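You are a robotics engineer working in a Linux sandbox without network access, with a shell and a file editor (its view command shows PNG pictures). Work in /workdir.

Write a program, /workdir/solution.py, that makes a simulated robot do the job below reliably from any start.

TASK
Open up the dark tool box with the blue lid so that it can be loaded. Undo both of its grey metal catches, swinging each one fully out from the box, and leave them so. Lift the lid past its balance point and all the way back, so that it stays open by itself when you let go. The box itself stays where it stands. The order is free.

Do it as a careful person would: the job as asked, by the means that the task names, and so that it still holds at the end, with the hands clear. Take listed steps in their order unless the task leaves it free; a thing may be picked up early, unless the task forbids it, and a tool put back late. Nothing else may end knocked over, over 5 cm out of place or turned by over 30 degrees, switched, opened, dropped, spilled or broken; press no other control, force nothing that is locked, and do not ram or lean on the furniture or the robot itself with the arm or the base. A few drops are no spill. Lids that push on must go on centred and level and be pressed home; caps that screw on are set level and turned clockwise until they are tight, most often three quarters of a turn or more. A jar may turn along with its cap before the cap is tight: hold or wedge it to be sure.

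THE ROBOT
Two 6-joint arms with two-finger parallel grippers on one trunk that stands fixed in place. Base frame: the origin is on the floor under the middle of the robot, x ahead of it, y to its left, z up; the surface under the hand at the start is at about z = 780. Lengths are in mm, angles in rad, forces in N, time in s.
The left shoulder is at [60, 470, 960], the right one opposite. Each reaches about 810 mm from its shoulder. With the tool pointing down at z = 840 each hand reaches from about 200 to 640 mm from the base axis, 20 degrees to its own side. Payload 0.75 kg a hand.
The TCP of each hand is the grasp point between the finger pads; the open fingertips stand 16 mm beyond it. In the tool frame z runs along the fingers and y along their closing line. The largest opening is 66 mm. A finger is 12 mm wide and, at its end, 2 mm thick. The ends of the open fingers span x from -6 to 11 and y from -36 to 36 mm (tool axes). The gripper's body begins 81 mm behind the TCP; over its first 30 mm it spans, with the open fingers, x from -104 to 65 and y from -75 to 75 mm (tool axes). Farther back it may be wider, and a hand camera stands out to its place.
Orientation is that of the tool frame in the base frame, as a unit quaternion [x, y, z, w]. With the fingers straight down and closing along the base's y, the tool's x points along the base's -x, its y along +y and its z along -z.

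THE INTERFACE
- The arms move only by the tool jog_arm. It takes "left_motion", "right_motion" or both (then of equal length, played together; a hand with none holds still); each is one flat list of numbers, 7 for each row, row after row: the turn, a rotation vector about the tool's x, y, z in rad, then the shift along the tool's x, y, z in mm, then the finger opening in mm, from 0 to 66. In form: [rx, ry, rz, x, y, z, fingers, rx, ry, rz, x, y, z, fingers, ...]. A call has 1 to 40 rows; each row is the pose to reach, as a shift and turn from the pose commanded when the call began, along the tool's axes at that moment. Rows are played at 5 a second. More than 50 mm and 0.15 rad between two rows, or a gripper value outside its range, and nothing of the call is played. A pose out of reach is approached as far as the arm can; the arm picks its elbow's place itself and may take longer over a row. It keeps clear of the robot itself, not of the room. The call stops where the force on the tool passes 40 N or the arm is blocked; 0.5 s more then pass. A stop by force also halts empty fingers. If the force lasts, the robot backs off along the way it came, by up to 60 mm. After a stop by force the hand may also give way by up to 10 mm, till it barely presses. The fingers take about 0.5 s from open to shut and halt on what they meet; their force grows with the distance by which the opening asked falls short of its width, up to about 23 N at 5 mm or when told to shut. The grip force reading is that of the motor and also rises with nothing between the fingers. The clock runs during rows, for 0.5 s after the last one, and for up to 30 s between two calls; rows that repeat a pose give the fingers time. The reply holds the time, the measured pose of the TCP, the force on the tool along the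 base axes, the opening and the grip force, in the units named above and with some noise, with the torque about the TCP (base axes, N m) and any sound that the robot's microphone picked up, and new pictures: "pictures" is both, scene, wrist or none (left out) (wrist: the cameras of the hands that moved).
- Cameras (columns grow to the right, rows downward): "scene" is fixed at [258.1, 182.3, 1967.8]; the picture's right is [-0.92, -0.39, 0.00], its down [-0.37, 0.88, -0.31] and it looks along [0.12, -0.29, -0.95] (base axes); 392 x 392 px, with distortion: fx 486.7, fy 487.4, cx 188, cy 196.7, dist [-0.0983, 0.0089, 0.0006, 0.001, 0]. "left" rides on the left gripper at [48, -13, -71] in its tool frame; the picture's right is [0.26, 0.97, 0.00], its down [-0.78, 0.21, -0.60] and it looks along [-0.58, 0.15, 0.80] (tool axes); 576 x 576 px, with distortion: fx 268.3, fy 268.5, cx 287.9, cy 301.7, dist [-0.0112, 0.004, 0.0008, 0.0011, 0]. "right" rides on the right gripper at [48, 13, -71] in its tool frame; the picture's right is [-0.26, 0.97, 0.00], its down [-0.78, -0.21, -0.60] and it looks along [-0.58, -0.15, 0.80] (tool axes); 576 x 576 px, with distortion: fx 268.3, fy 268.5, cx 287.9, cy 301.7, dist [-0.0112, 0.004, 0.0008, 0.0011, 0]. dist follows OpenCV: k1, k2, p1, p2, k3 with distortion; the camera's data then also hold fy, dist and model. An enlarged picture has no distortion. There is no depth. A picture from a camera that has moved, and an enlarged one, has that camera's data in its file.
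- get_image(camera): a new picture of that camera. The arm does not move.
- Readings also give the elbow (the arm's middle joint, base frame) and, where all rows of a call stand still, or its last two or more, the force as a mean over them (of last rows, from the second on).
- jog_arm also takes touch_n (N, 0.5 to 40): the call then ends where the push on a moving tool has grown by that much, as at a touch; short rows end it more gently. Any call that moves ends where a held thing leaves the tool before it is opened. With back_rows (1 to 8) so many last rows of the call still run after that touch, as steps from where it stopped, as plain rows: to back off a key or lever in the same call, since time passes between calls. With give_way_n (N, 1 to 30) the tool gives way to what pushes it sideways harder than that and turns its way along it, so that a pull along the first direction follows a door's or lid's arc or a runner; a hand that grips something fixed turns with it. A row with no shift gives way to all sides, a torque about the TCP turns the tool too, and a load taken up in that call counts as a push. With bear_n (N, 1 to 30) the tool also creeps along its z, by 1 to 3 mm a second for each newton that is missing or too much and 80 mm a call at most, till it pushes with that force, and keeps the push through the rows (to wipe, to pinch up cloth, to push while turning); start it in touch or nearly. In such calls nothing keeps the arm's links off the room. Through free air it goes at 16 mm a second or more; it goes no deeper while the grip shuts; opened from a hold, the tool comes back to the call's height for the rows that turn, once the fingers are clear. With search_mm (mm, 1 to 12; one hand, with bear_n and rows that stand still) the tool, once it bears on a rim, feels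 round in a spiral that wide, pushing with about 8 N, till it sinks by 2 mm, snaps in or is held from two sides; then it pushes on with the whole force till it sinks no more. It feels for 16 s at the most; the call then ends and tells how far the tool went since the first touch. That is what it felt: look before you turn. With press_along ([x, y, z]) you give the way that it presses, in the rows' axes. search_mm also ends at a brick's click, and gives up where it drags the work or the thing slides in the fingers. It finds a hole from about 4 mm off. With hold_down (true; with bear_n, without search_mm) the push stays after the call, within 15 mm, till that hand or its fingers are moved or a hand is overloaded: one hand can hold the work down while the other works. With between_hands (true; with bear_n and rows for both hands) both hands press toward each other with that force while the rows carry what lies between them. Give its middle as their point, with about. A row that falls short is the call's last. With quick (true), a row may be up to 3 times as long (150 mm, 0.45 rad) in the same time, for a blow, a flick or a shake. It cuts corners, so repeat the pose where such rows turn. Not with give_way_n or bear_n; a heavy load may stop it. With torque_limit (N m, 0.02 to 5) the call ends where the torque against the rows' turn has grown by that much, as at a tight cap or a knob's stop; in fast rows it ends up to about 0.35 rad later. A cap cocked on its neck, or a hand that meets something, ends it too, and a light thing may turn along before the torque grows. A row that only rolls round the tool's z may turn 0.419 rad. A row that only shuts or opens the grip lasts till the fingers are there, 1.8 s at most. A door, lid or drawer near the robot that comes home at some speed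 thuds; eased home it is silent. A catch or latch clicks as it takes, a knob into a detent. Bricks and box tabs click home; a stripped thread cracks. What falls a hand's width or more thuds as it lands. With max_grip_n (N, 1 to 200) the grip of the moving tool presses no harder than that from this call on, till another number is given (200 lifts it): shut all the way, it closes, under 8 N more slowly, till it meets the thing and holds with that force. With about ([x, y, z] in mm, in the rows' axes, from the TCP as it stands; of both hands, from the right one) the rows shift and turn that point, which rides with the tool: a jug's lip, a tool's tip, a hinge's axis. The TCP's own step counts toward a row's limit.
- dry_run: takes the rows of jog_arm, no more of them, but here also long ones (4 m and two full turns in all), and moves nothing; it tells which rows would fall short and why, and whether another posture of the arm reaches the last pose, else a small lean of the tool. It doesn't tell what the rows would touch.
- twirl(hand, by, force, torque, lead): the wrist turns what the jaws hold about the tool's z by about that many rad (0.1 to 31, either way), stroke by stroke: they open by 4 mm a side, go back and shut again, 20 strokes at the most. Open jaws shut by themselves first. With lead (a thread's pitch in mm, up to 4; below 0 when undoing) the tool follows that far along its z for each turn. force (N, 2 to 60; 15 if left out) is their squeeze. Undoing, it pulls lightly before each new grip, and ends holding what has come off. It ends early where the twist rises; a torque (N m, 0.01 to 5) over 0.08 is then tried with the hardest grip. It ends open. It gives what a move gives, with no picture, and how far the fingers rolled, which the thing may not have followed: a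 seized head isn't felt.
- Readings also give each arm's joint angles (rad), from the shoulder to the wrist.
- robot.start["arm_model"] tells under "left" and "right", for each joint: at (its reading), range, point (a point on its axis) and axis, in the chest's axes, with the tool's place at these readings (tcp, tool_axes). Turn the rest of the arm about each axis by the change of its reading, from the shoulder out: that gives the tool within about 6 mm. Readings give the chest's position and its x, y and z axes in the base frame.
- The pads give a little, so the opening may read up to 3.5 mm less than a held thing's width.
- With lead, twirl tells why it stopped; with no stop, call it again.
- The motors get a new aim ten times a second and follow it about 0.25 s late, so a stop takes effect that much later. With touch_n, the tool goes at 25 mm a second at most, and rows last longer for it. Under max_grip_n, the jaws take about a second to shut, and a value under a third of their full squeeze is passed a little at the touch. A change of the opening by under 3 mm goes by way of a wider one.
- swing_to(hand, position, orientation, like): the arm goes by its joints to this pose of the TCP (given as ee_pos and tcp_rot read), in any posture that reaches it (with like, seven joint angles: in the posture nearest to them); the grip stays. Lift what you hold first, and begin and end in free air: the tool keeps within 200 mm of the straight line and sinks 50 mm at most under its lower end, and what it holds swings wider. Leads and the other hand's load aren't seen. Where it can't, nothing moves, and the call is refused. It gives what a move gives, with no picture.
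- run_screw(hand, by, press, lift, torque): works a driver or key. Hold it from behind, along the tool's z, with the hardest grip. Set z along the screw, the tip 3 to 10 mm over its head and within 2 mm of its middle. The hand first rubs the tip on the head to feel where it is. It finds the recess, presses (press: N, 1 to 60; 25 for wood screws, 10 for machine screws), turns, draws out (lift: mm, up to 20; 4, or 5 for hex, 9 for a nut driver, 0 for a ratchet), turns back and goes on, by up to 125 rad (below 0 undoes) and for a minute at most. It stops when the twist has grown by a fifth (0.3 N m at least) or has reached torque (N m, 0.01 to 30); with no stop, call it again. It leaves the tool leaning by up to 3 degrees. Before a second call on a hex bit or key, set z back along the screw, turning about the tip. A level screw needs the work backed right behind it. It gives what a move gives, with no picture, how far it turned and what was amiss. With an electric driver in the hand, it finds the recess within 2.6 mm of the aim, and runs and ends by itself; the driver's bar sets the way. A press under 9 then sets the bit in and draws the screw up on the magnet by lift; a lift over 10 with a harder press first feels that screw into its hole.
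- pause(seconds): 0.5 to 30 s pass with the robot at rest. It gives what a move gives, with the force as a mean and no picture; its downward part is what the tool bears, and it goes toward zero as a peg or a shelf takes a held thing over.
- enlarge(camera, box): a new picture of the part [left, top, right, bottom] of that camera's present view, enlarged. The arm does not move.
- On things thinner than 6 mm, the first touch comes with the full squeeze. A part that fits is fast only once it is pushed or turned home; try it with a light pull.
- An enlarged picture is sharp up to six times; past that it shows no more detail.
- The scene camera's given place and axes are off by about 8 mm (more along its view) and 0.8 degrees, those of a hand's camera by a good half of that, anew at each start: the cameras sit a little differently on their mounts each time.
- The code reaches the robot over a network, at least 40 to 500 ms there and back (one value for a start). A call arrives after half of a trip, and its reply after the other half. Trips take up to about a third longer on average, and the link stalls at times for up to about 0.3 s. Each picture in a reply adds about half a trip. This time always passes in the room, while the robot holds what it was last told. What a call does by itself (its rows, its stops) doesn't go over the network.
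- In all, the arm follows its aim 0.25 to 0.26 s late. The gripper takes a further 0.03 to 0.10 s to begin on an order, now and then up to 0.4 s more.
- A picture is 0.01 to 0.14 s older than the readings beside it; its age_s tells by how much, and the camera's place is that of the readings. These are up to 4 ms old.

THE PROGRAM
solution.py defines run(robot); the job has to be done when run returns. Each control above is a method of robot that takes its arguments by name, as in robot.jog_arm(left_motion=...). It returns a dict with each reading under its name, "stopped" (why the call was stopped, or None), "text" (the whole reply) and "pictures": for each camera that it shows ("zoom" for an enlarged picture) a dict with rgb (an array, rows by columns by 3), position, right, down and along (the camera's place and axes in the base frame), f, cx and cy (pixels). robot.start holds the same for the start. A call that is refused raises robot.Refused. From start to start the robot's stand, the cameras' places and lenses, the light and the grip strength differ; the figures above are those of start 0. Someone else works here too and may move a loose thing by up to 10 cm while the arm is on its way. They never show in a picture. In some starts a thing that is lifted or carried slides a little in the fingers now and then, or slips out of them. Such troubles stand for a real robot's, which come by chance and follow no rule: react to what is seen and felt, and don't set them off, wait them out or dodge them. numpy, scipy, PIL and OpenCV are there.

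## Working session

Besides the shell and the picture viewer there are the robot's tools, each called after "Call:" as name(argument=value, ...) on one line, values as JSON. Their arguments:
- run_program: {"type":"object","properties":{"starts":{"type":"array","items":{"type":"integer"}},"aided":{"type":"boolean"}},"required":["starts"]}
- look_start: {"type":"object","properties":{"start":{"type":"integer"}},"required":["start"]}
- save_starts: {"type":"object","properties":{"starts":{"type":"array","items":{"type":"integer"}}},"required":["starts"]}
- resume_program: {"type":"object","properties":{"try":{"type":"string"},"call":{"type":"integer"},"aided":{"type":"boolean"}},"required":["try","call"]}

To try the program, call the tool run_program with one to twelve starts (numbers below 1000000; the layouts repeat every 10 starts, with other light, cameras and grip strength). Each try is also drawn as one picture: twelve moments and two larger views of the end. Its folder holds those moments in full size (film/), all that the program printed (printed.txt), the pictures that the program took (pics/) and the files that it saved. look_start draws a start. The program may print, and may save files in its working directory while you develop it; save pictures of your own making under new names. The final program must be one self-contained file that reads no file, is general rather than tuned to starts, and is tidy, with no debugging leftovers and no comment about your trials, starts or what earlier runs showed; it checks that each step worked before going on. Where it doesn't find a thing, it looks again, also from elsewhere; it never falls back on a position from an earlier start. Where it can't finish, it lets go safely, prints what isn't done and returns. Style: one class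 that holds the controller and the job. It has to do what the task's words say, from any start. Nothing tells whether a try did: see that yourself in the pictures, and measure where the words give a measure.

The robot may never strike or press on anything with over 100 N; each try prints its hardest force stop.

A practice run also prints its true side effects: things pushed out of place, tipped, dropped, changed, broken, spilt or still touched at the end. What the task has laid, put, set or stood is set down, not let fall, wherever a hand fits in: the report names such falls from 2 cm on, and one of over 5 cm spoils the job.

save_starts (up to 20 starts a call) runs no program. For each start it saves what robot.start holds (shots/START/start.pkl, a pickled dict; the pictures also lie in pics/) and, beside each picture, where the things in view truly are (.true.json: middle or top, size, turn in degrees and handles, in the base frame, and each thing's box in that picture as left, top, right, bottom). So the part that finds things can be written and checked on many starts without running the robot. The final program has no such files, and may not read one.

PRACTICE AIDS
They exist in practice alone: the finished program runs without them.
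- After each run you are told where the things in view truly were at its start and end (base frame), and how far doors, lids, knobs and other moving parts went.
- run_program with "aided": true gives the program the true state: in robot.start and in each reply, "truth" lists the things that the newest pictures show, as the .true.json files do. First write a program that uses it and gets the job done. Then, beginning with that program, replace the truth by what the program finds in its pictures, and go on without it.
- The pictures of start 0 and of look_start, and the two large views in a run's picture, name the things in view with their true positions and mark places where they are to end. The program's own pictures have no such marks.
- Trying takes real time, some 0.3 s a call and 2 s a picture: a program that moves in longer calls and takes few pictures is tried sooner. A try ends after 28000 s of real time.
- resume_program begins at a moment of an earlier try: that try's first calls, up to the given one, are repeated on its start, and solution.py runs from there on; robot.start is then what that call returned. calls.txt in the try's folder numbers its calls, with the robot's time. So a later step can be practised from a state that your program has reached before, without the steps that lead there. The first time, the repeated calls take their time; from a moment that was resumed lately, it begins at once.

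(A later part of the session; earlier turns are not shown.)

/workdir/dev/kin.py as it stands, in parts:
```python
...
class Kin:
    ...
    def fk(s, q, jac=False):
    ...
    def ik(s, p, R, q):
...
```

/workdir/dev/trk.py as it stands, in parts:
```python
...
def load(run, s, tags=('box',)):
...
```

```bash
cd /workdir/dev; cat > plot.py <<'EOF'
import numpy as np, cv2
COL = [(0,0,220),(0,150,0),(220,0,0),(0,150,200),(150,0,150),(100,100,100)]
def panel(series, title='', W=480, H=240, ylim=None):
    im = np.full((H, W, 3), 255, np.uint8)
    allv = np.concatenate([np.asarray(s, float) for s in series]); lo, hi = ylim or (np.nanmin(allv), np.nanmax(allv)); hi += 1e-6
    n = max(len(s) for s in series)
    Y = lambda v: int(H-15-(v-lo)/(hi-lo)*(H-35))
    stp = 10**np.floor(np.log10((hi-lo)/2)); stp *= 5 if (hi-lo)/stp > 12 else 1
    for v in np.arange(np.ceil(lo/stp)*stp, hi, stp):
        cv2.line(im, (30, Y(v)), (W, Y(v)), (225,225,225) if abs(v) > 1e-9 else (150,150,150)); cv2.putText(im, f'{v:.3g}', (0, Y(v)+4), 0, .35, (0,0,0))
    for s, c in zip(series, COL):
        pts = np.array([(35+i*(W-40)/max(n-1, 1), Y(v)) for i, v in enumerate(s)], np.int32)
        cv2.polylines(im, [pts], False, c, 1, cv2.LINE_AA)
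        for p in pts: cv2.circle(im, tuple(p), 1, c, -1)
    cv2.putText(im, title, (40, 13), 0, .45, (0,0,0)); return im
def sheet(rows, f='../m.png'): cv2.imwrite(f, np.vstack([np.hstack(r) for r in rows]))
EOF
cat > a2.py <<'EOF'
from kin import *
from plot import *
cols = []
for run in ('005_start1', '005_start3'):
    L = pickle.load(open(f'../runs/{run}/log.pkl', 'rb')); st = L[0][1]
    for h in ('right', 'left'):
        K = Kin(st, h); Q = []; C = []
        for tag, r in L[1:]:
            if tag != h: continue
            q = np.array(r[h+'_joint angles'])[K.idx]; Q.append(q); C.append(K.ik(*r['cmd'][h], q)[0])
        Q = np.degrees(Q-C[0]); C = np.degrees(C-C[0])
        cols.append([panel([C[:, j], Q[:, j], Q[:, j]-C[:, j]], f'{run} {h} j{j}') for j in range(6)])
sheet(list(zip(*cols)))
EOF
python3 a2.py
```

```text
(no output)
```

View /workdir/m.png

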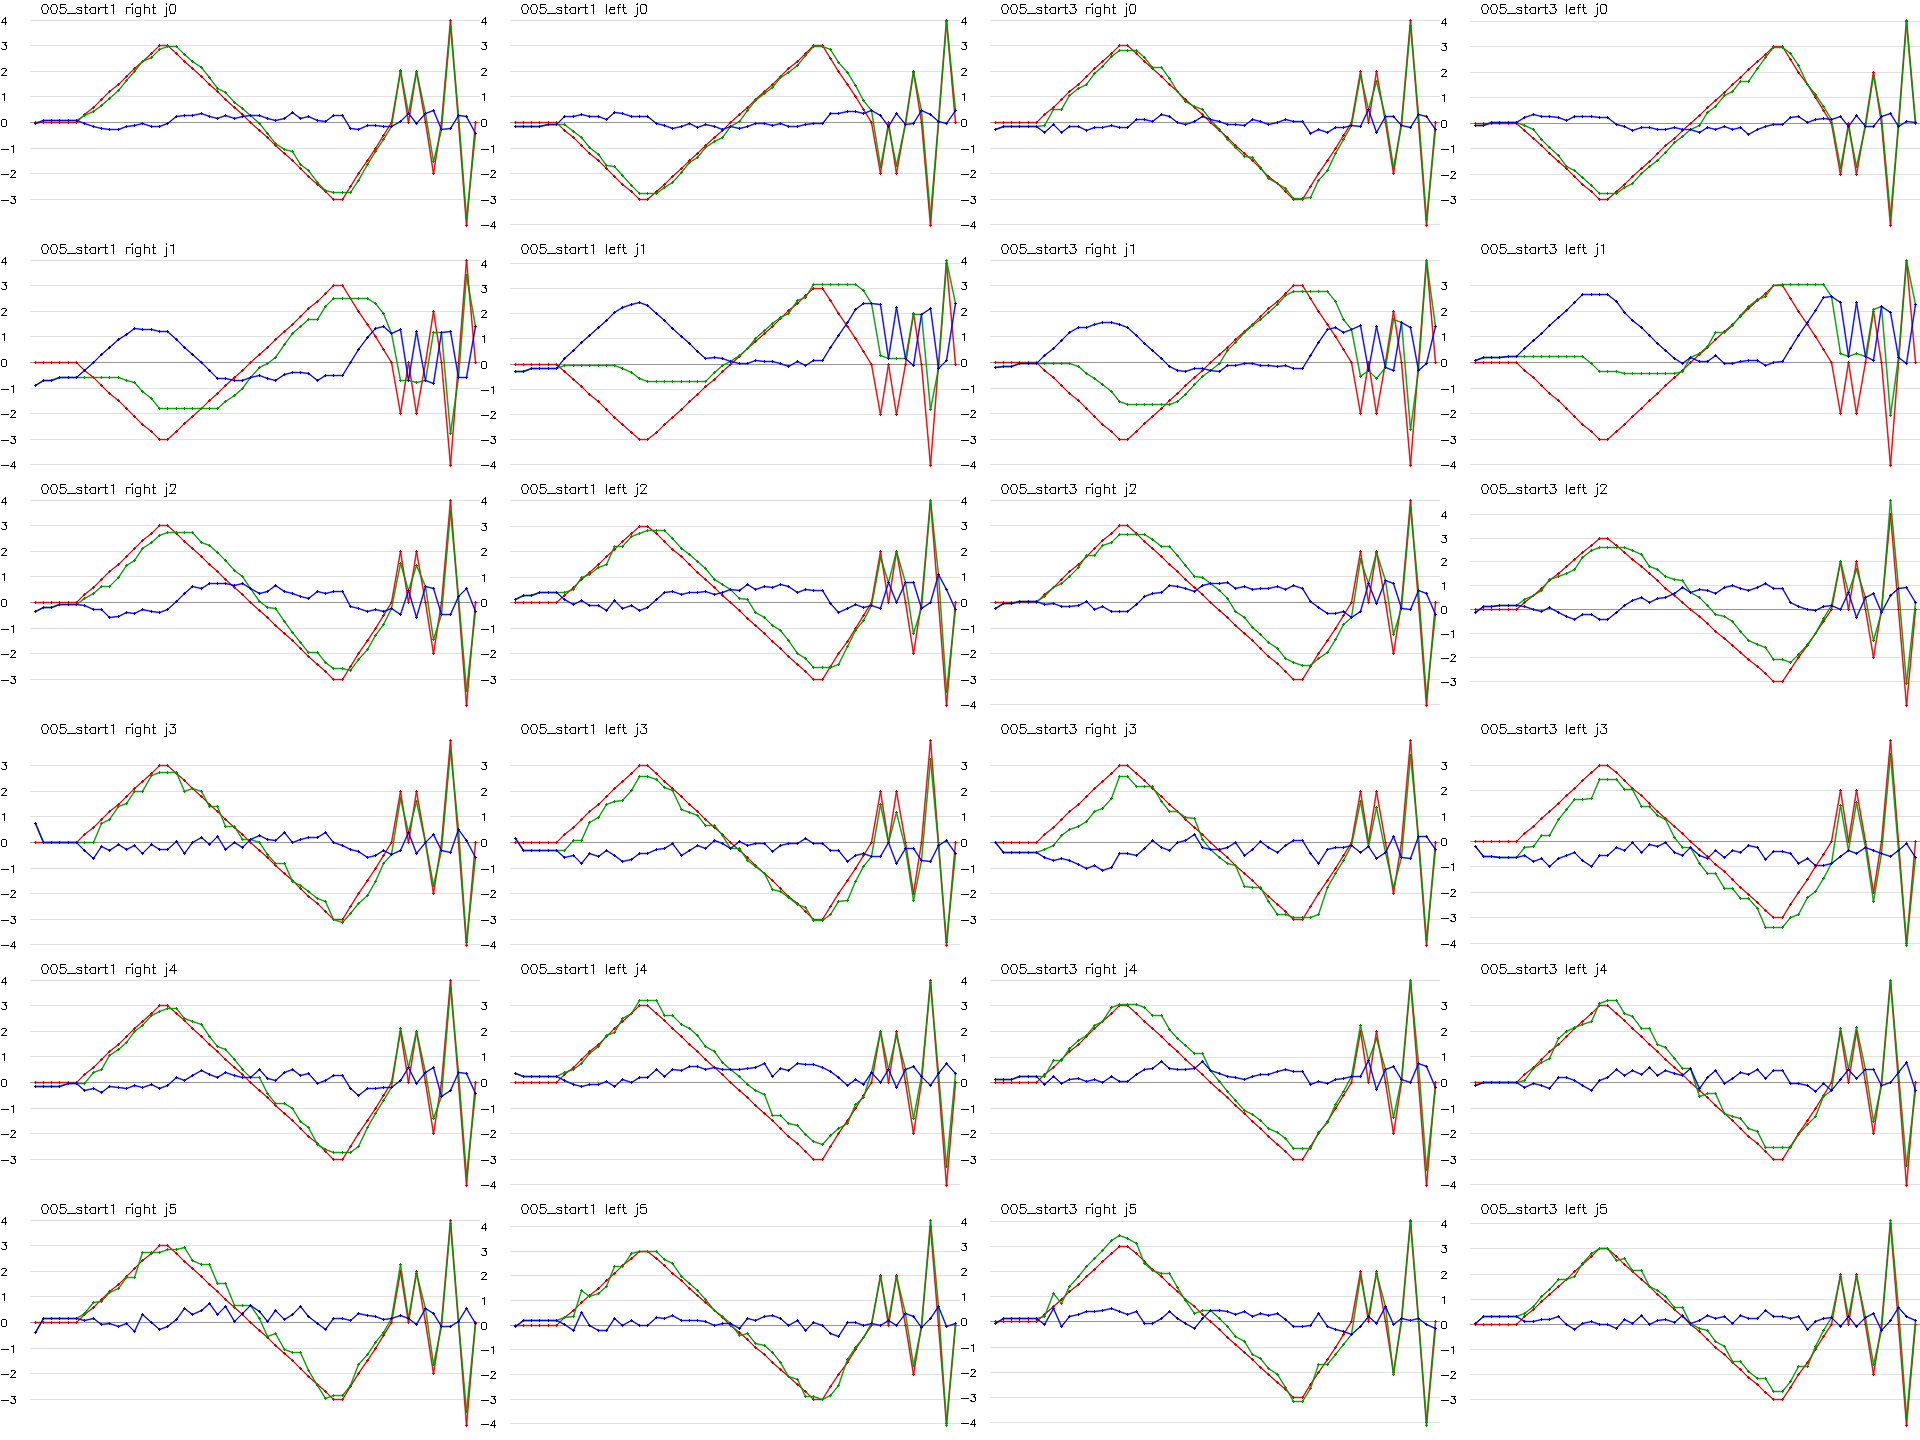

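```bash
cd /workdir/dev; cat > a3.py <<'EOF'
from kin import *
import glob
rows = [[] for _ in range(6)]
for run in glob.glob('../runs/00[45]*/log.pkl'):
    L = pickle.load(open(run, 'rb')); st = L[0][1]
    for h in ('right', 'left'):
        K = Kin(st, h); pq = np.array(st[h+'_joint angles'])[K.idx]; pc = pq; pp = K.fk(pq)
        for tag, r in L[1:]:
            if 'cmd' not in r: continue
            q = np.array(r[h+'_joint angles'])[K.idx]; qc, e = K.ik(*r['cmd'][h], q)
            if np.abs(qc-pc).max() < .002: continue
            p1, R1 = r['cmd'][h]; rv = Rot.from_matrix(pp[1].T@R1).as_rotvec()
            qm, _ = K.ik(pp[0]+.7*(p1-pp[0]), pp[1]@Rot.from_rotvec(.7*rv).as_matrix(), qc)
            p, R, J = K.fk(q, True); w = p-200*R[:, 2]
            lev = -J[2]; levw = -(J[2]+np.cross(J[3:].T, w-p)[:, 2])
            for j in range(6):
                if abs(q[j]-pq[j]) > .015 and (qc-qm)[j]*np.sign(q[j]-pq[j]) > (.02 if j == 1 and tag not in ('left','right') else .005):
                    rows[j].append((np.sign(q[j]-pq[j]), np.degrees(q-qc)[j], lev[j]/1000, levw[j]/1000))
            pq, pc, pp = q, qc, (p1, R1)
for j in range(6):
    A = np.array(rows[j]); s, e, l, lw = A.T
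    for nm, F in (('const', np.c_[-s]), ('tcp', np.c_[l, -s, -s*abs(l)]), ('mix', np.c_[(l+2*lw)/3, -s, -s*abs(l+2*lw)/3]), ('both', np.c_[l, lw, -s, -s*abs(l), -s*abs(lw)])):
        x = np.linalg.lstsq(F, e, rcond=None)[0]; print(j, len(e), nm, x, (e-F@x).std().round(2), 'lev', l.min().round(2), l.max().round(2))
EOF
python3 a3.py
```

```text
0 139 const [0.14] 0.24 lev 0.0 0.0
0 139 tcp [0.   0.14 0.  ] 0.24 lev 0.0 0.0
0 139 mix [0.   0.14 0.  ] 0.24 lev 0.0 0.0
0 139 both [0.   0.   0.14 0.   0.  ] 0.24 lev 0.0 0.0
1 74 const [0.72] 0.45 lev 0.24 0.63
1 74 tcp [1.6  0.57 0.76] 0.34 lev 0.24 0.63
1 74 mix [1.85 0.51 1.06] 0.3 lev 0.24 0.63
1 74 both [-4.28  7.    0.25  3.06 -1.66] 0.25 lev 0.24 0.63
2 141 const [0.46] 0.32 lev 0.27 0.47
2 141 tcp [0.73 0.18 0.8 ] 0.32 lev 0.27 0.47
2 141 mix [0.83 0.19 0.83] 0.31 lev 0.27 0.47
2 141 both [-0.73  1.85  0.39  0.32 -0.3 ] 0.31 lev 0.27 0.47
3 140 const [0.27] 0.65 lev -0.08 0.14
3 140 tcp [-2.78  0.43 -1.44] 0.64 lev -0.08 0.14
3 140 mix [-8.36  0.43 -4.32] 0.64 lev -0.08 0.14
3 140 both [  -10.72 -5264.7      0.48    -1.16  -398.3 ] 0.62 lev -0.08 0.14
4 131 const [0.29] 0.29 lev -0.11 0.14
4 131 tcp [-1.44  0.2   2.51] 0.28 lev -0.11 0.14
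4 131 mix [-4.36  0.2   7.55] 0.28 lev -0.11 0.14
4 131 both [ -0.34 627.24   0.19   2.57 -84.91] 0.28 lev -0.11 0.14
5 130 const [0.22] 0.58 lev -0.0 0.0
5 130 tcp [ 420.91    0.23 -471.99] 0.57 lev -0.0 0.0
5 130 mix [ 969.77    0.22 -354.38] 0.57 lev -0.0 0.0
5 130 both [-54448.44  54609.05      0.25 -15867.42  14031.98] 0.56 lev -0.0 0.0
```

```bash
cd /workdir; ls; ls dev runs; cat dev/base.py dev/kin.py dev/vis.py
```

```text
dev
m.png
m2.png
m_left.png
m_right.png
m_scene.png
pics
runs
shots
solution.py
start0
dev:
a1.py
a2.py
a3.py
b1.py
b2.py
base.py
boxfit.pkl
crop.py
e1.py
e2.py
e3.py
e4.py
f1.py
f2.py
fingers.pkl
kin.py
mont.py
plot.py
trk.py
v1.py
vis.py

runs:
002_start0
003_start0
004_start0
004_start1
004_start2
004_start3
005_start1
005_start3
import numpy as np, pickle, cv2
from scipy.spatial.transform import Rotation as Rot
np.set_printoptions(precision=2, suppress=True, linewidth=200)

def ori(pitch, yaw=0.0, roll=0.0):
    """pitch: degrees below the horizontal of tool z; yaw about base z; roll about the tool z"""
    R0 = np.array([[-1,0,0],[0,1,0],[0,0,-1.0]])
    return Rot.from_euler('z', yaw, degrees=True).as_matrix() @ Rot.from_euler('y', pitch-90, degrees=True).as_matrix() @ R0 @ Rot.from_euler('z', roll, degrees=True).as_matrix()

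class Dev:
    def __init__(s, robot):
        s.r = robot; s.last = robot.start; s.log = []; s.grip = {'left': 66., 'right': 66.}
        s.cmd = {h: s.pose(h) for h in ('left', 'right')}
    def pose(s, h):
        return np.array(s.last[h+'_ee_pos']), Rot.from_quat(s.last[h+'_tcp_rot']).as_matrix()
    def keep(s, rep, tag=''):
        rep = dict(rep); rep['cmd'] = dict(s.cmd)
        s.last = rep; s.log.append((tag, rep)); return rep
    def show(s, h, tag=''):
        p, R = s.pose(h); L = s.last
        print(tag, 't', L['time_s'], h, p, 'err', p-s.cmd[h][0], np.degrees(Rot.from_matrix(R@s.cmd[h][1].T).as_rotvec()), 'F', L[h+'_ft_force'], 'w', L[h+'_grip_width'], 'gf', L[h+'_grip_force'], 'stop', L['stopped'], [(o['name'][:14], o.get('now'), o['pivot'][:2]) for o in L.get('truth', []) if 'tool box ' in o['name']] if tag else '')
        extra = [l for l in L['text'].split('\n') if not l.startswith(('time_s', 'left_', 'right_', 'chest', 'left joints', 'right joints'))]
        if extra: print('    ', extra)
    def path(s, h, poses, grip=None, step=30., turn=0.1, tag='', hold=0, **kw):
        p0, R0 = s.cmd[h]
        if grip is not None: s.grip[h] = grip
        rows = []; pa, Ra = p0, R0
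        for p, R in poses:
            p = np.array(p, float)
            rv = Rot.from_matrix(Ra.T @ R).as_rotvec()
            n = int(max(1, np.ceil(np.linalg.norm(p-pa)/step), np.ceil(np.linalg.norm(rv)/turn)))
            for i in range(1, n+1):
                pi = pa + (p-pa)*i/n; Ri = Ra @ Rot.from_rotvec(rv*i/n).as_matrix()
                rows.append([*Rot.from_matrix(R0.T@Ri).as_rotvec(), *(R0.T@(pi-p0)), s.grip[h]])
            pa, Ra = p, R
        rows += [rows[-1]]*hold
        rep = s.r.jog_arm(**{h+'_motion': [float(v) for r in rows for v in r]}, **kw)
        s.cmd[h] = (pa, Ra); s.last = rep
        if rep['stopped']: s.cmd[h] = s.pose(h)
        rep = s.keep(rep, tag); s.show(h, tag)
        return rep
    def go(s, h, p, R, **kw):
        return s.path(h, [(p, R)], **kw)
    def fingers(s, h, w, **kw):
        return s.path(h, [s.cmd[h]], grip=w, hold=2, **kw)
    def pic(s, cam, tag=''):
        rep = s.r.get_image(camera=cam); s.log.append((tag, rep)); return rep
    def zoom(s, cam, box, tag=''):
        rep = s.r.enlarge(camera=cam, box=box); s.log.append((tag, rep)); return rep
    def save(s):
        pickle.dump([('start', s.r.start)] + s.log, open('log.pkl', 'wb'))
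    def box(s):
        return np.array([o['pivot'] for o in s.r.start['truth'] if 'lid' in o['name']][0]) - [106, 0, 124]
import numpy as np, pickle
from scipy.spatial.transform import Rotation as Rot
np.set_printoptions(precision=2, suppress=True, linewidth=220)
class Kin:
    def __init__(s, start, h):
        m = start['arm_model'][h]
        s.idx = [i for i, a in enumerate(m['axis']) if np.linalg.norm(a) > .5]
        C = np.array(start['chest axes']).T; c = np.array(start['chest position'])
        s.at = np.array(m['at'])[s.idx]
        ax = np.array(m['axis'])[s.idx] @ C.T; s.axis = ax/np.linalg.norm(ax, axis=1)[:, None]
        s.point = np.array(m['point'])[s.idx] @ C.T + c
        s.range = np.array(m['range'])[s.idx]
        s.tcp = C @ m['tcp'] + c; s.R = Rot.from_matrix(C @ np.array(m['tool_axes']).T).as_matrix()
    def fk(s, q, jac=False):
        R = np.eye(3); t = np.zeros(3); A = []; P = []
        for a, p, d in zip(s.axis, s.point, q - s.at):
            A.append(R@a); P.append(R@p+t)
            Ri = Rot.from_rotvec(a*d).as_matrix()
            t = R@(p - Ri@p) + t; R = R@Ri
        p = R@s.tcp+t; Rt = R@s.R
        if not jac: return p, Rt
        A = np.array(A); P = np.array(P)
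        return p, Rt, np.vstack([np.cross(A, p-P).T, A.T])
    def ik(s, p, R, q):
        q = q.copy()
        for _ in range(60):
            p0, R0, J = s.fk(q, True)
            e = np.r_[p-p0, 200*Rot.from_matrix(R@R0.T).as_rotvec()]
            if np.linalg.norm(e) < 1e-3: break
            J = J.copy(); J[3:] *= 200
            dq = np.linalg.solve(J.T@J + 4*np.eye(6), J.T@e)
            q += dq*min(1, .3/np.abs(dq).max())
            q = np.clip(q, s.range[:, 0], s.range[:, 1])
        return q, np.linalg.norm(e)
import numpy as np, cv2, pickle
from scipy.spatial.transform import Rotation as Rot
from scipy.optimize import least_squares
np.set_printoptions(precision=2, suppress=True, linewidth=220)
def proj(pic, P):
    z = np.maximum(P[..., 2], 1.0); x = P[..., 0]/z; y = P[..., 1]/z
    k1, k2, p1, p2, k3 = pic.get('dist', [0]*5)
    r = np.minimum(x*x+y*y, 4); g = 1+r*(k1+r*(k2+r*k3))
    return np.stack([pic['f']*(x*g+2*p1*x*y+p2*(r+2*x*x))+pic['cx'], pic.get('fy', pic['f'])*(y*g+p1*(r+2*y*y)+2*p2*x*y)+pic['cy']], -1)
def samp(img, uv):
    sh = uv.shape[:-1]; u = uv.reshape(-1, sh[-1], 2).astype(np.float32)
    o = cv2.remap(img, u[..., 0], u[..., 1], cv2.INTER_LINEAR, borderMode=cv2.BORDER_REPLICATE)
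    return o.reshape(sh+img.shape[2:])
def campose(pic):
    return np.array(pic['position']), Rot.from_matrix(np.array([pic['right'], pic['down'], pic['along']]).T).as_matrix()
def mount(h):
    s = 1 if h == 'right' else -1
    return np.array([48, s*12.8, -71.1]), Rot.from_matrix(np.array([[-s*.256, .9667, 0], [-.7758, -s*.2054, -.5967], [-.5768, -s*.1527, .8025]]).T).as_matrix()
```

```bash
cd /workdir; cat dev/trk.py dev/f2.py
```

```text
from vis import *
FM, FX = pickle.load(open('fingers.pkl', 'rb'))
def true_mount(s, h):
    x = FX[s, h]; p, R = mount(h); return p+x[:3], cv2.Rodrigues(x[3:])[0]@R
def finger_hidden(pic, mt, w, uv, margin=5):
    hid = np.zeros(uv.shape[:-1], bool)
    for sg in (1, -1):
        A = np.array([8.7, w/2, 16]); B = np.array([-1.1, w/2, 16]); A2 = A+[0, 2.2, 0]
        pts = np.array([A2+30*np.array([.206, .419, -1]), A2, A, B, B+40*np.array([-.358, .098, -1])])*[1, sg, 1]
        q = proj(pic, (pts-mt[0])@mt[1]); ins = np.ones_like(hid)
        for a, b in ((q[0], q[1]), (q[2], q[3]), (q[3], q[4])):
            t = (b-a)/np.linalg.norm(b-a); ins &= (uv-a)@(np.array([-t[1], t[0]])*sg) < margin
        hid |= ins
    return hid
NAMES = 'zs zt rt lx ly rc bx by xp hw z0 z1 ze xm'.split()
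M0 = np.array([124, 180, 18, 100, 196, 15, 100, 196, 118, 19, 96, 146, 0, 20.])
def model(m):
    zs, zt, rt, lx, ly, rc, bx, by, xp, hw, z0, z1, ze, xm = m
    E = []
    def add(a, b, n, e, r, o, ch, w, name, e2=None):
        a = np.array(a, float); b = np.array(b, float); e = np.array(e, float); e2 = e if e2 is None else np.array(e2, float)
        for f in np.linspace(0, 1, n): E.append(np.r_[a+(b-a)*f, (b-a)/np.linalg.norm(b-a), e+(e2-e)*f, r, o, ch, w, name])
    Z = (0, 0, 0)
    add((-104, -180, zs), (-104, 180, zs), 60, Z, 0, (0, 0, -1), 0, 1, 0)
    add((0, -175, zt-rt), (0, 175, zt-rt), 36, (lx-rt, 0, 0), rt, (0, 0, 1), 0, .5, 1)
    add((-bx, -175, ze), (-bx, 175, ze), 36, Z, 0, (0, 0, -1), 2, .5, 2)
    for s in (1, -1):
        add((0, s*(by+(200-by)*8/123-rc), 8), (0, s*(by+(200-by)*115/123-rc), 115), 12, (bx+(104-bx)*8/123-rc, 0, 0), rc, (0, s, 0), 2, .7, 3, (bx+(104-bx)*115/123-rc, 0, 0))
        add((0, s*(200-rc), 128), (0, s*(ly-rc), 158), 5, (104-rc, 0, 0), rc, (0, s, 0), 0, .7, 4, (lx-rc, 0, 0))
        add((-85, s*200, zs), (85, s*200, zs), 12, Z, 0, (0, 0, -1), 0, 1, 5)
        add((-bx+20, s*by, ze), (bx-20, s*by, ze), 12, Z, 0, (0, 0, -1), 2, .5, 6)
        add((0, s*(ly-rt), zt-rt), (0, s*(ly-rt), zt-rt), 0, Z, rt, (0, 0, 1), 0, .5, 6) if 0 else None
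        c = s*112; xc = -xp+1.5
        add((xc, c-hw+3, z1-1), (xc, c+hw-3, z1-1), 14, (.5, 0, 0), 1, (0, 0, 1), 1, 1.5, 7)
        add((xc, c-hw+3, z0+1), (xc, c+hw-3, z0+1), 10, (.5, 0, 0), 1, (0, 0, -1), 3, .7, 8)
        for t in (1, -1):
            add((xc, c+t*(hw-1), z1-3), (xc, c+t*(hw-1), z1-14), 8, (.5, 0, 0), 1, (0, t, 0), 1, 1.5, 9)
            add((xc, c+t*(hw-1), z0+3), (xc, c+t*(hw-1), z0+20), 6, (.5, 0, 0), 1, (0, t, 0), 3, .5, 10)
    return np.array(E)
def outline(E, eye):
    n = np.cross(E[:, 3:6], E[:, :3]-eye); n /= np.linalg.norm(n, axis=1)[:, None]
    n *= np.sign((n*E[:, 10:13]).sum(1))[:, None]
    return E[:, :3]+E[:, 6:9]*np.sign(n)+E[:, 9:10]*n, n
def chans(pic, s=.8):
    I = cv2.GaussianBlur(pic['rgb'].astype(np.float32), (0, 0), s)
    b = I[..., 2]-.5*(I[..., 0]+I[..., 1]); l = I.mean(2)
    return np.dstack([b, l])
# channel of each kind of edge, as outside minus inside > 0
KIND = np.array([[-1, 0], [1, 0], [0, 1], [0, -1.]])
def camof(p, R, mt, x):
    dR = Rot.from_rotvec(x[..., 3:]).as_matrix(); Rt = dR@R
    return p+x[..., :3]+Rt@mt[0], Rt@mt[1]
def visible(pic, mt, w, E, eye, Rc, P, uv, m):
    ok = (((P-eye)@Rc)[:, 2] > 30) & (uv > 8).all(1) & (uv < 568).all(1) & ~finger_hidden(pic, mt, w, uv)
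    nm = E[:, 15]
    ok &= ~(np.isin(nm, (5, 6)) & (eye[1]*np.sign(P[:, 1]) < 230))
    f = (-m[8]-eye[0])/(P[:, 0]-eye[0]); Q = eye+(P-eye)*f[:, None]
    ok &= ~((nm < 7) & (np.minimum(np.abs(np.abs(Q[:, 1])-112), np.abs(np.abs(P[:, 1])-112)) < m[9]+5) & (Q[:, 2] > 90) & (Q[:, 2] < 150))
    ok &= ~((nm == 2) & (np.abs(np.abs(P[:, 1])-140) < 25))
    ray = P-eye; ray /= np.linalg.norm(ray, axis=1)[:, None]
    ok &= ~((nm == 10) & (ray[:, 1]*E[:, 11] > -.1)) & ~((nm == 8) & (ray[:, 2] < -5))
    return ok
def normals(pic, eye, Rc, P, n, E):
    uv = proj(pic, (P-eye)@Rc); t = proj(pic, (P+E[:, 3:6]*.2-eye)@Rc)-uv; o = proj(pic, (P+n*.2-eye)@Rc)-uv
    t /= np.linalg.norm(t, axis=1)[:, None]+1e-9; k = np.c_[-t[:, 1], t[:, 0]]
    return uv, k*np.sign((k*o).sum(1))[:, None]
def coarse(pic, mt, w, p, R, m, sig):
    E = model(m); rng = np.random.default_rng(0); mu = np.zeros(6); C = np.diag(sig**2)
    for d in (10, 8, 6, 5, 4, 3, 2):
        I = chans(pic, d/2.5); eye, Rc = camof(p, R, mt, mu); P, n = outline(E, eye); uv, k = normals(pic, eye, Rc, P, n, E)
        ok = visible(pic, mt, w, E, eye, Rc, P, uv, m)
        X = rng.multivariate_normal(mu, C, 1500); e, Rs = camof(p, R, mt, X)
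        U = proj(pic, (P[ok][None]-e[:, None])@Rs)
        c = ((samp(I, U+d*k[ok])-samp(I, U-d*k[ok]))*KIND[E[ok, 13].astype(int)]).sum(2)
        c = np.clip(c/15, -1, 1)*~finger_hidden(pic, mt, w, U, d)
        sc = c@E[ok, 14]-.3*((X/sig)**2).sum(1)
        b = X[np.argsort(-sc)[:60]]; mu = b.mean(0); C = 1.3*np.cov(b.T)
    return mu
def measure(pic, I, mt, w, p, R, x, m, L):
    E = model(m); eye, Rc = camof(p, R, mt, x); P, n = outline(E, eye); uv, k = normals(pic, eye, Rc, P, n, E)
    ok = visible(pic, mt, w, E, eye, Rc, P, uv, m)
    o = np.arange(-L-1, L+1.01, .125); t = np.c_[-k[:, 1], k[:, 0]]
    pr = sum(samp(I, uv[:, None]+o[None, :, None]*k[:, None]+a*t[:, None]) for a in (-2, -1, 0, 1, 2))/5
    pr = (pr*KIND[E[:, 13].astype(int)][:, None]).sum(2)
    g = pr[:, 16:]-pr[:, :-16]; j = g.argmax(1)
    ok &= (g.max(1) > 4) & (j > 0) & (j < g.shape[1]-1)
    return uv+k*o[8:-8][j][:, None], k, ok
def resid(pic, mt, p, R, x, E, ob):
    eye, Rc = camof(p, R, mt, x); P, n = outline(E, eye)
    return ((proj(pic, (P-eye)@Rc)-ob[0])*ob[1]).sum(1)*ob[2]
def draw(pic, mt, w, p, R, x, m, s=2):
    E = model(m); eye, Rc = camof(p, R, mt, x); P, n = outline(E, eye); uv, k = normals(pic, eye, Rc, P, n, E)
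    ok = visible(pic, mt, w, E, eye, Rc, P, uv, m)
    im = cv2.resize((255*(pic['rgb']/255)**.6).astype(np.uint8), None, fx=s, fy=s)
    for u, kk in zip(uv[ok], k[ok]): cv2.line(im, tuple(((u+.5)*s).astype(int)), tuple(((u+.5)*s+5*kk).astype(int)), (255, 0, 0), 1)
    return im
def load(run, s, tags=('box',)):
    L = pickle.load(open(f'../runs/{run}/log.pkl', 'rb')); out = []
    for tag, r in L:
        if tag in tags:
            B = np.array([o['pivot'] for o in r['truth'] if 'lid' in o['name']][0])-[106, 0, 124]
            h = [k for k in r['pictures'] if k != 'scene'][0]; pic = r['pictures'][h]; cp, cR = campose(pic); n = mount(h)
            R = cR@n[1].T; p = cp-R@n[0]
            out.append(dict(s=s, h=h, pic=pic, mt=true_mount(s, h), w=r[h+'_grip_width'], p=p-B, R=R, B=B, r=r, start=L[0][1]))
    return out
from vis import *
data = []
for s in range(20):
    d = pickle.load(open(f'../shots/{s}/start.pkl', 'rb'))
    for h in ('left', 'right'): data.append((s, h, d[h+'_grip_width'], d['pictures'][h]))
for s in range(4):
    L = pickle.load(open(f'../runs/004_start{s}/log.pkl', 'rb'))
    for tag, r in L:
        if tag == 'fing':
            h = list(r['pictures'])[0]; w = r[h+'_grip_width']
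            if w > 10: data.append((s, h, w, r['pictures'][h]))
cams = sorted({(s, h) for s, h, w, p in data})
def edges(m, w):
    g, t, a1, b1, a2, b2, xa, xb, zb = m
    P = []; D = []
    for sg in (1, -1):
        A = np.array([xa, w/2+g, 16]); B = np.array([xb, w/2+g, zb]); S = np.array([1, sg, 1])
        f = np.linspace(.2, .8, 8)[:, None]; P.append((A+(B-A)*f)*S); D.append((B-A)/12*S+0*f)
        d = np.array([a1, b1, -1]); f = np.linspace(2, 40, 14)[:, None]; P.append((B+d*f)*S); D.append(d*S+0*f)
        d = np.array([a2, b2, -1]); f = np.linspace(2, 28, 14)[:, None]; P.append((A+[0, t, 0]+d*f)*S); D.append(-d*S+0*f)
    return np.vstack(P), np.vstack(D), np.repeat([1, -1], 36)
MT = {h: mount(h) for h in ('left', 'right')}
def view(pic, h, x, P):
    p, R = MT[h]; R = cv2.Rodrigues(x[3:])[0]@R
    return proj(pic, (P-p-x[:3])@R)
def normals(pic, h, x, P, D, sg):
    uv = view(pic, h, x, P); t = view(pic, h, x, P+D*.1)-uv; t /= np.linalg.norm(t, axis=1)[:, None]
    return uv, np.c_[-t[:, 1], t[:, 0]]*sg[:, None]
m = np.array([0, 1.7, -.4, .12, .19, .44, 11, 1.1, 16])
X = {}
def logimg(p): return cv2.GaussianBlur(np.log(p['rgb'].astype(np.float32).mean(2)+8), (0, 0), 1.)
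g = np.arange(-20, 20.1, 1.); T = np.stack(np.meshgrid(g, g, g), -1).reshape(-1, 3)
T = T[np.linalg.norm(T, axis=1) < 24]
for c in cams:
    s, h, w, pic = [d for d in data if d[:2] == c][0]
    I = logimg(pic); P, D, sg = edges(m, w); uv, n = normals(pic, h, np.zeros(6), P, D, sg)
    p, R = mount(h); U = proj(pic, (P[None]-p-T[:, None])@R).astype(np.float32)
    sc = np.concatenate([np.clip(samp(I, u+2.5*n)-samp(I, u-2.5*n), -.5, .5).mean(1) for u in np.array_split(U, 4)])
    X[c] = np.r_[T[sc.argmax()], 0, 0, 0]; print(c, X[c][:3], sc.max().round(2), end='; ')
from scipy.sparse import lil_matrix
for it, Ls in enumerate((5, 4, 3, 2.5)):
    obs = []
    for s, h, w, pic in data:
        I = cv2.GaussianBlur(pic['rgb'].astype(np.float32).mean(2), (0, 0), .7); P, D, sg = edges(m, w); uv, n = normals(pic, h, X[s, h], P, D, sg)
        o = np.arange(-Ls, Ls+.01, .125); pr = samp(I, uv[:, None]+o[None, :, None]*n[:, None])
        g = pr[:, 8:]-pr[:, :-8]; k = g.argmax(1); ok = (g.max(1) > 8) & (uv > 8).all(1) & (uv < 568).all(1)
        obs.append((uv+n*o[4:-4][k][:, None], ok))
    def res(v):
        out = []
        for (s, h, w, pic), (q, ok) in zip(data, obs):
            x = v[9:].reshape(-1, 6)[cams.index((s, h))]
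            uv, n = normals(pic, h, x, *edges(v[:9], w)); out.append((((uv-q)*n).sum(1))*ok/.5)
        out.append((v[9:].reshape(-1, 6)/[6, 6, 6, .008, .008, .008]).ravel())
        return np.concatenate(out)
    S = lil_matrix((72*len(data)+6*len(cams), 9+6*len(cams)))
    for i, d in enumerate(data):
        j = cams.index(d[:2]); S[72*i:72*i+72, :9] = 1; S[72*i:72*i+72, 9+6*j:15+6*j] = 1
    for j in range(6*len(cams)): S[72*len(data)+j, 9+j] = 1
    from scipy.optimize._numdiff import approx_derivative
    v = np.r_[m, np.concatenate([X[c] for c in cams])]
    for k in range(6):
        r = res(v); J = approx_derivative(res, v, sparsity=S, method='2-point').toarray(); W = 1/(1+r**2); W[72*len(data):] = 1
        v = v - np.linalg.solve(J.T@(W[:, None]*J), J.T@(W*r))
    m = v[:9]; X = dict(zip(cams, v[9:].reshape(-1, 6))); print('\n', np.round(m, 4).tolist(), np.median(np.abs(r))*.5, np.mean(np.abs(r) > 2))
A = np.array([X[c] for c in cams]); A[:, 3:] *= 57.3
print(A.mean(0), A.std(0), np.abs(A).max(0))
print((np.abs(r[:72*len(data)].reshape(-1, 72)) > 2).mean(1))
print(np.median(r[:72*len(data)].reshape(-1, 72),0)*.5)
for c in cams[:8]: print(c, X[c][:3], np.degrees(X[c][3:]))
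pickle.dump((m, X), open('fingers.pkl', 'wb'))
```

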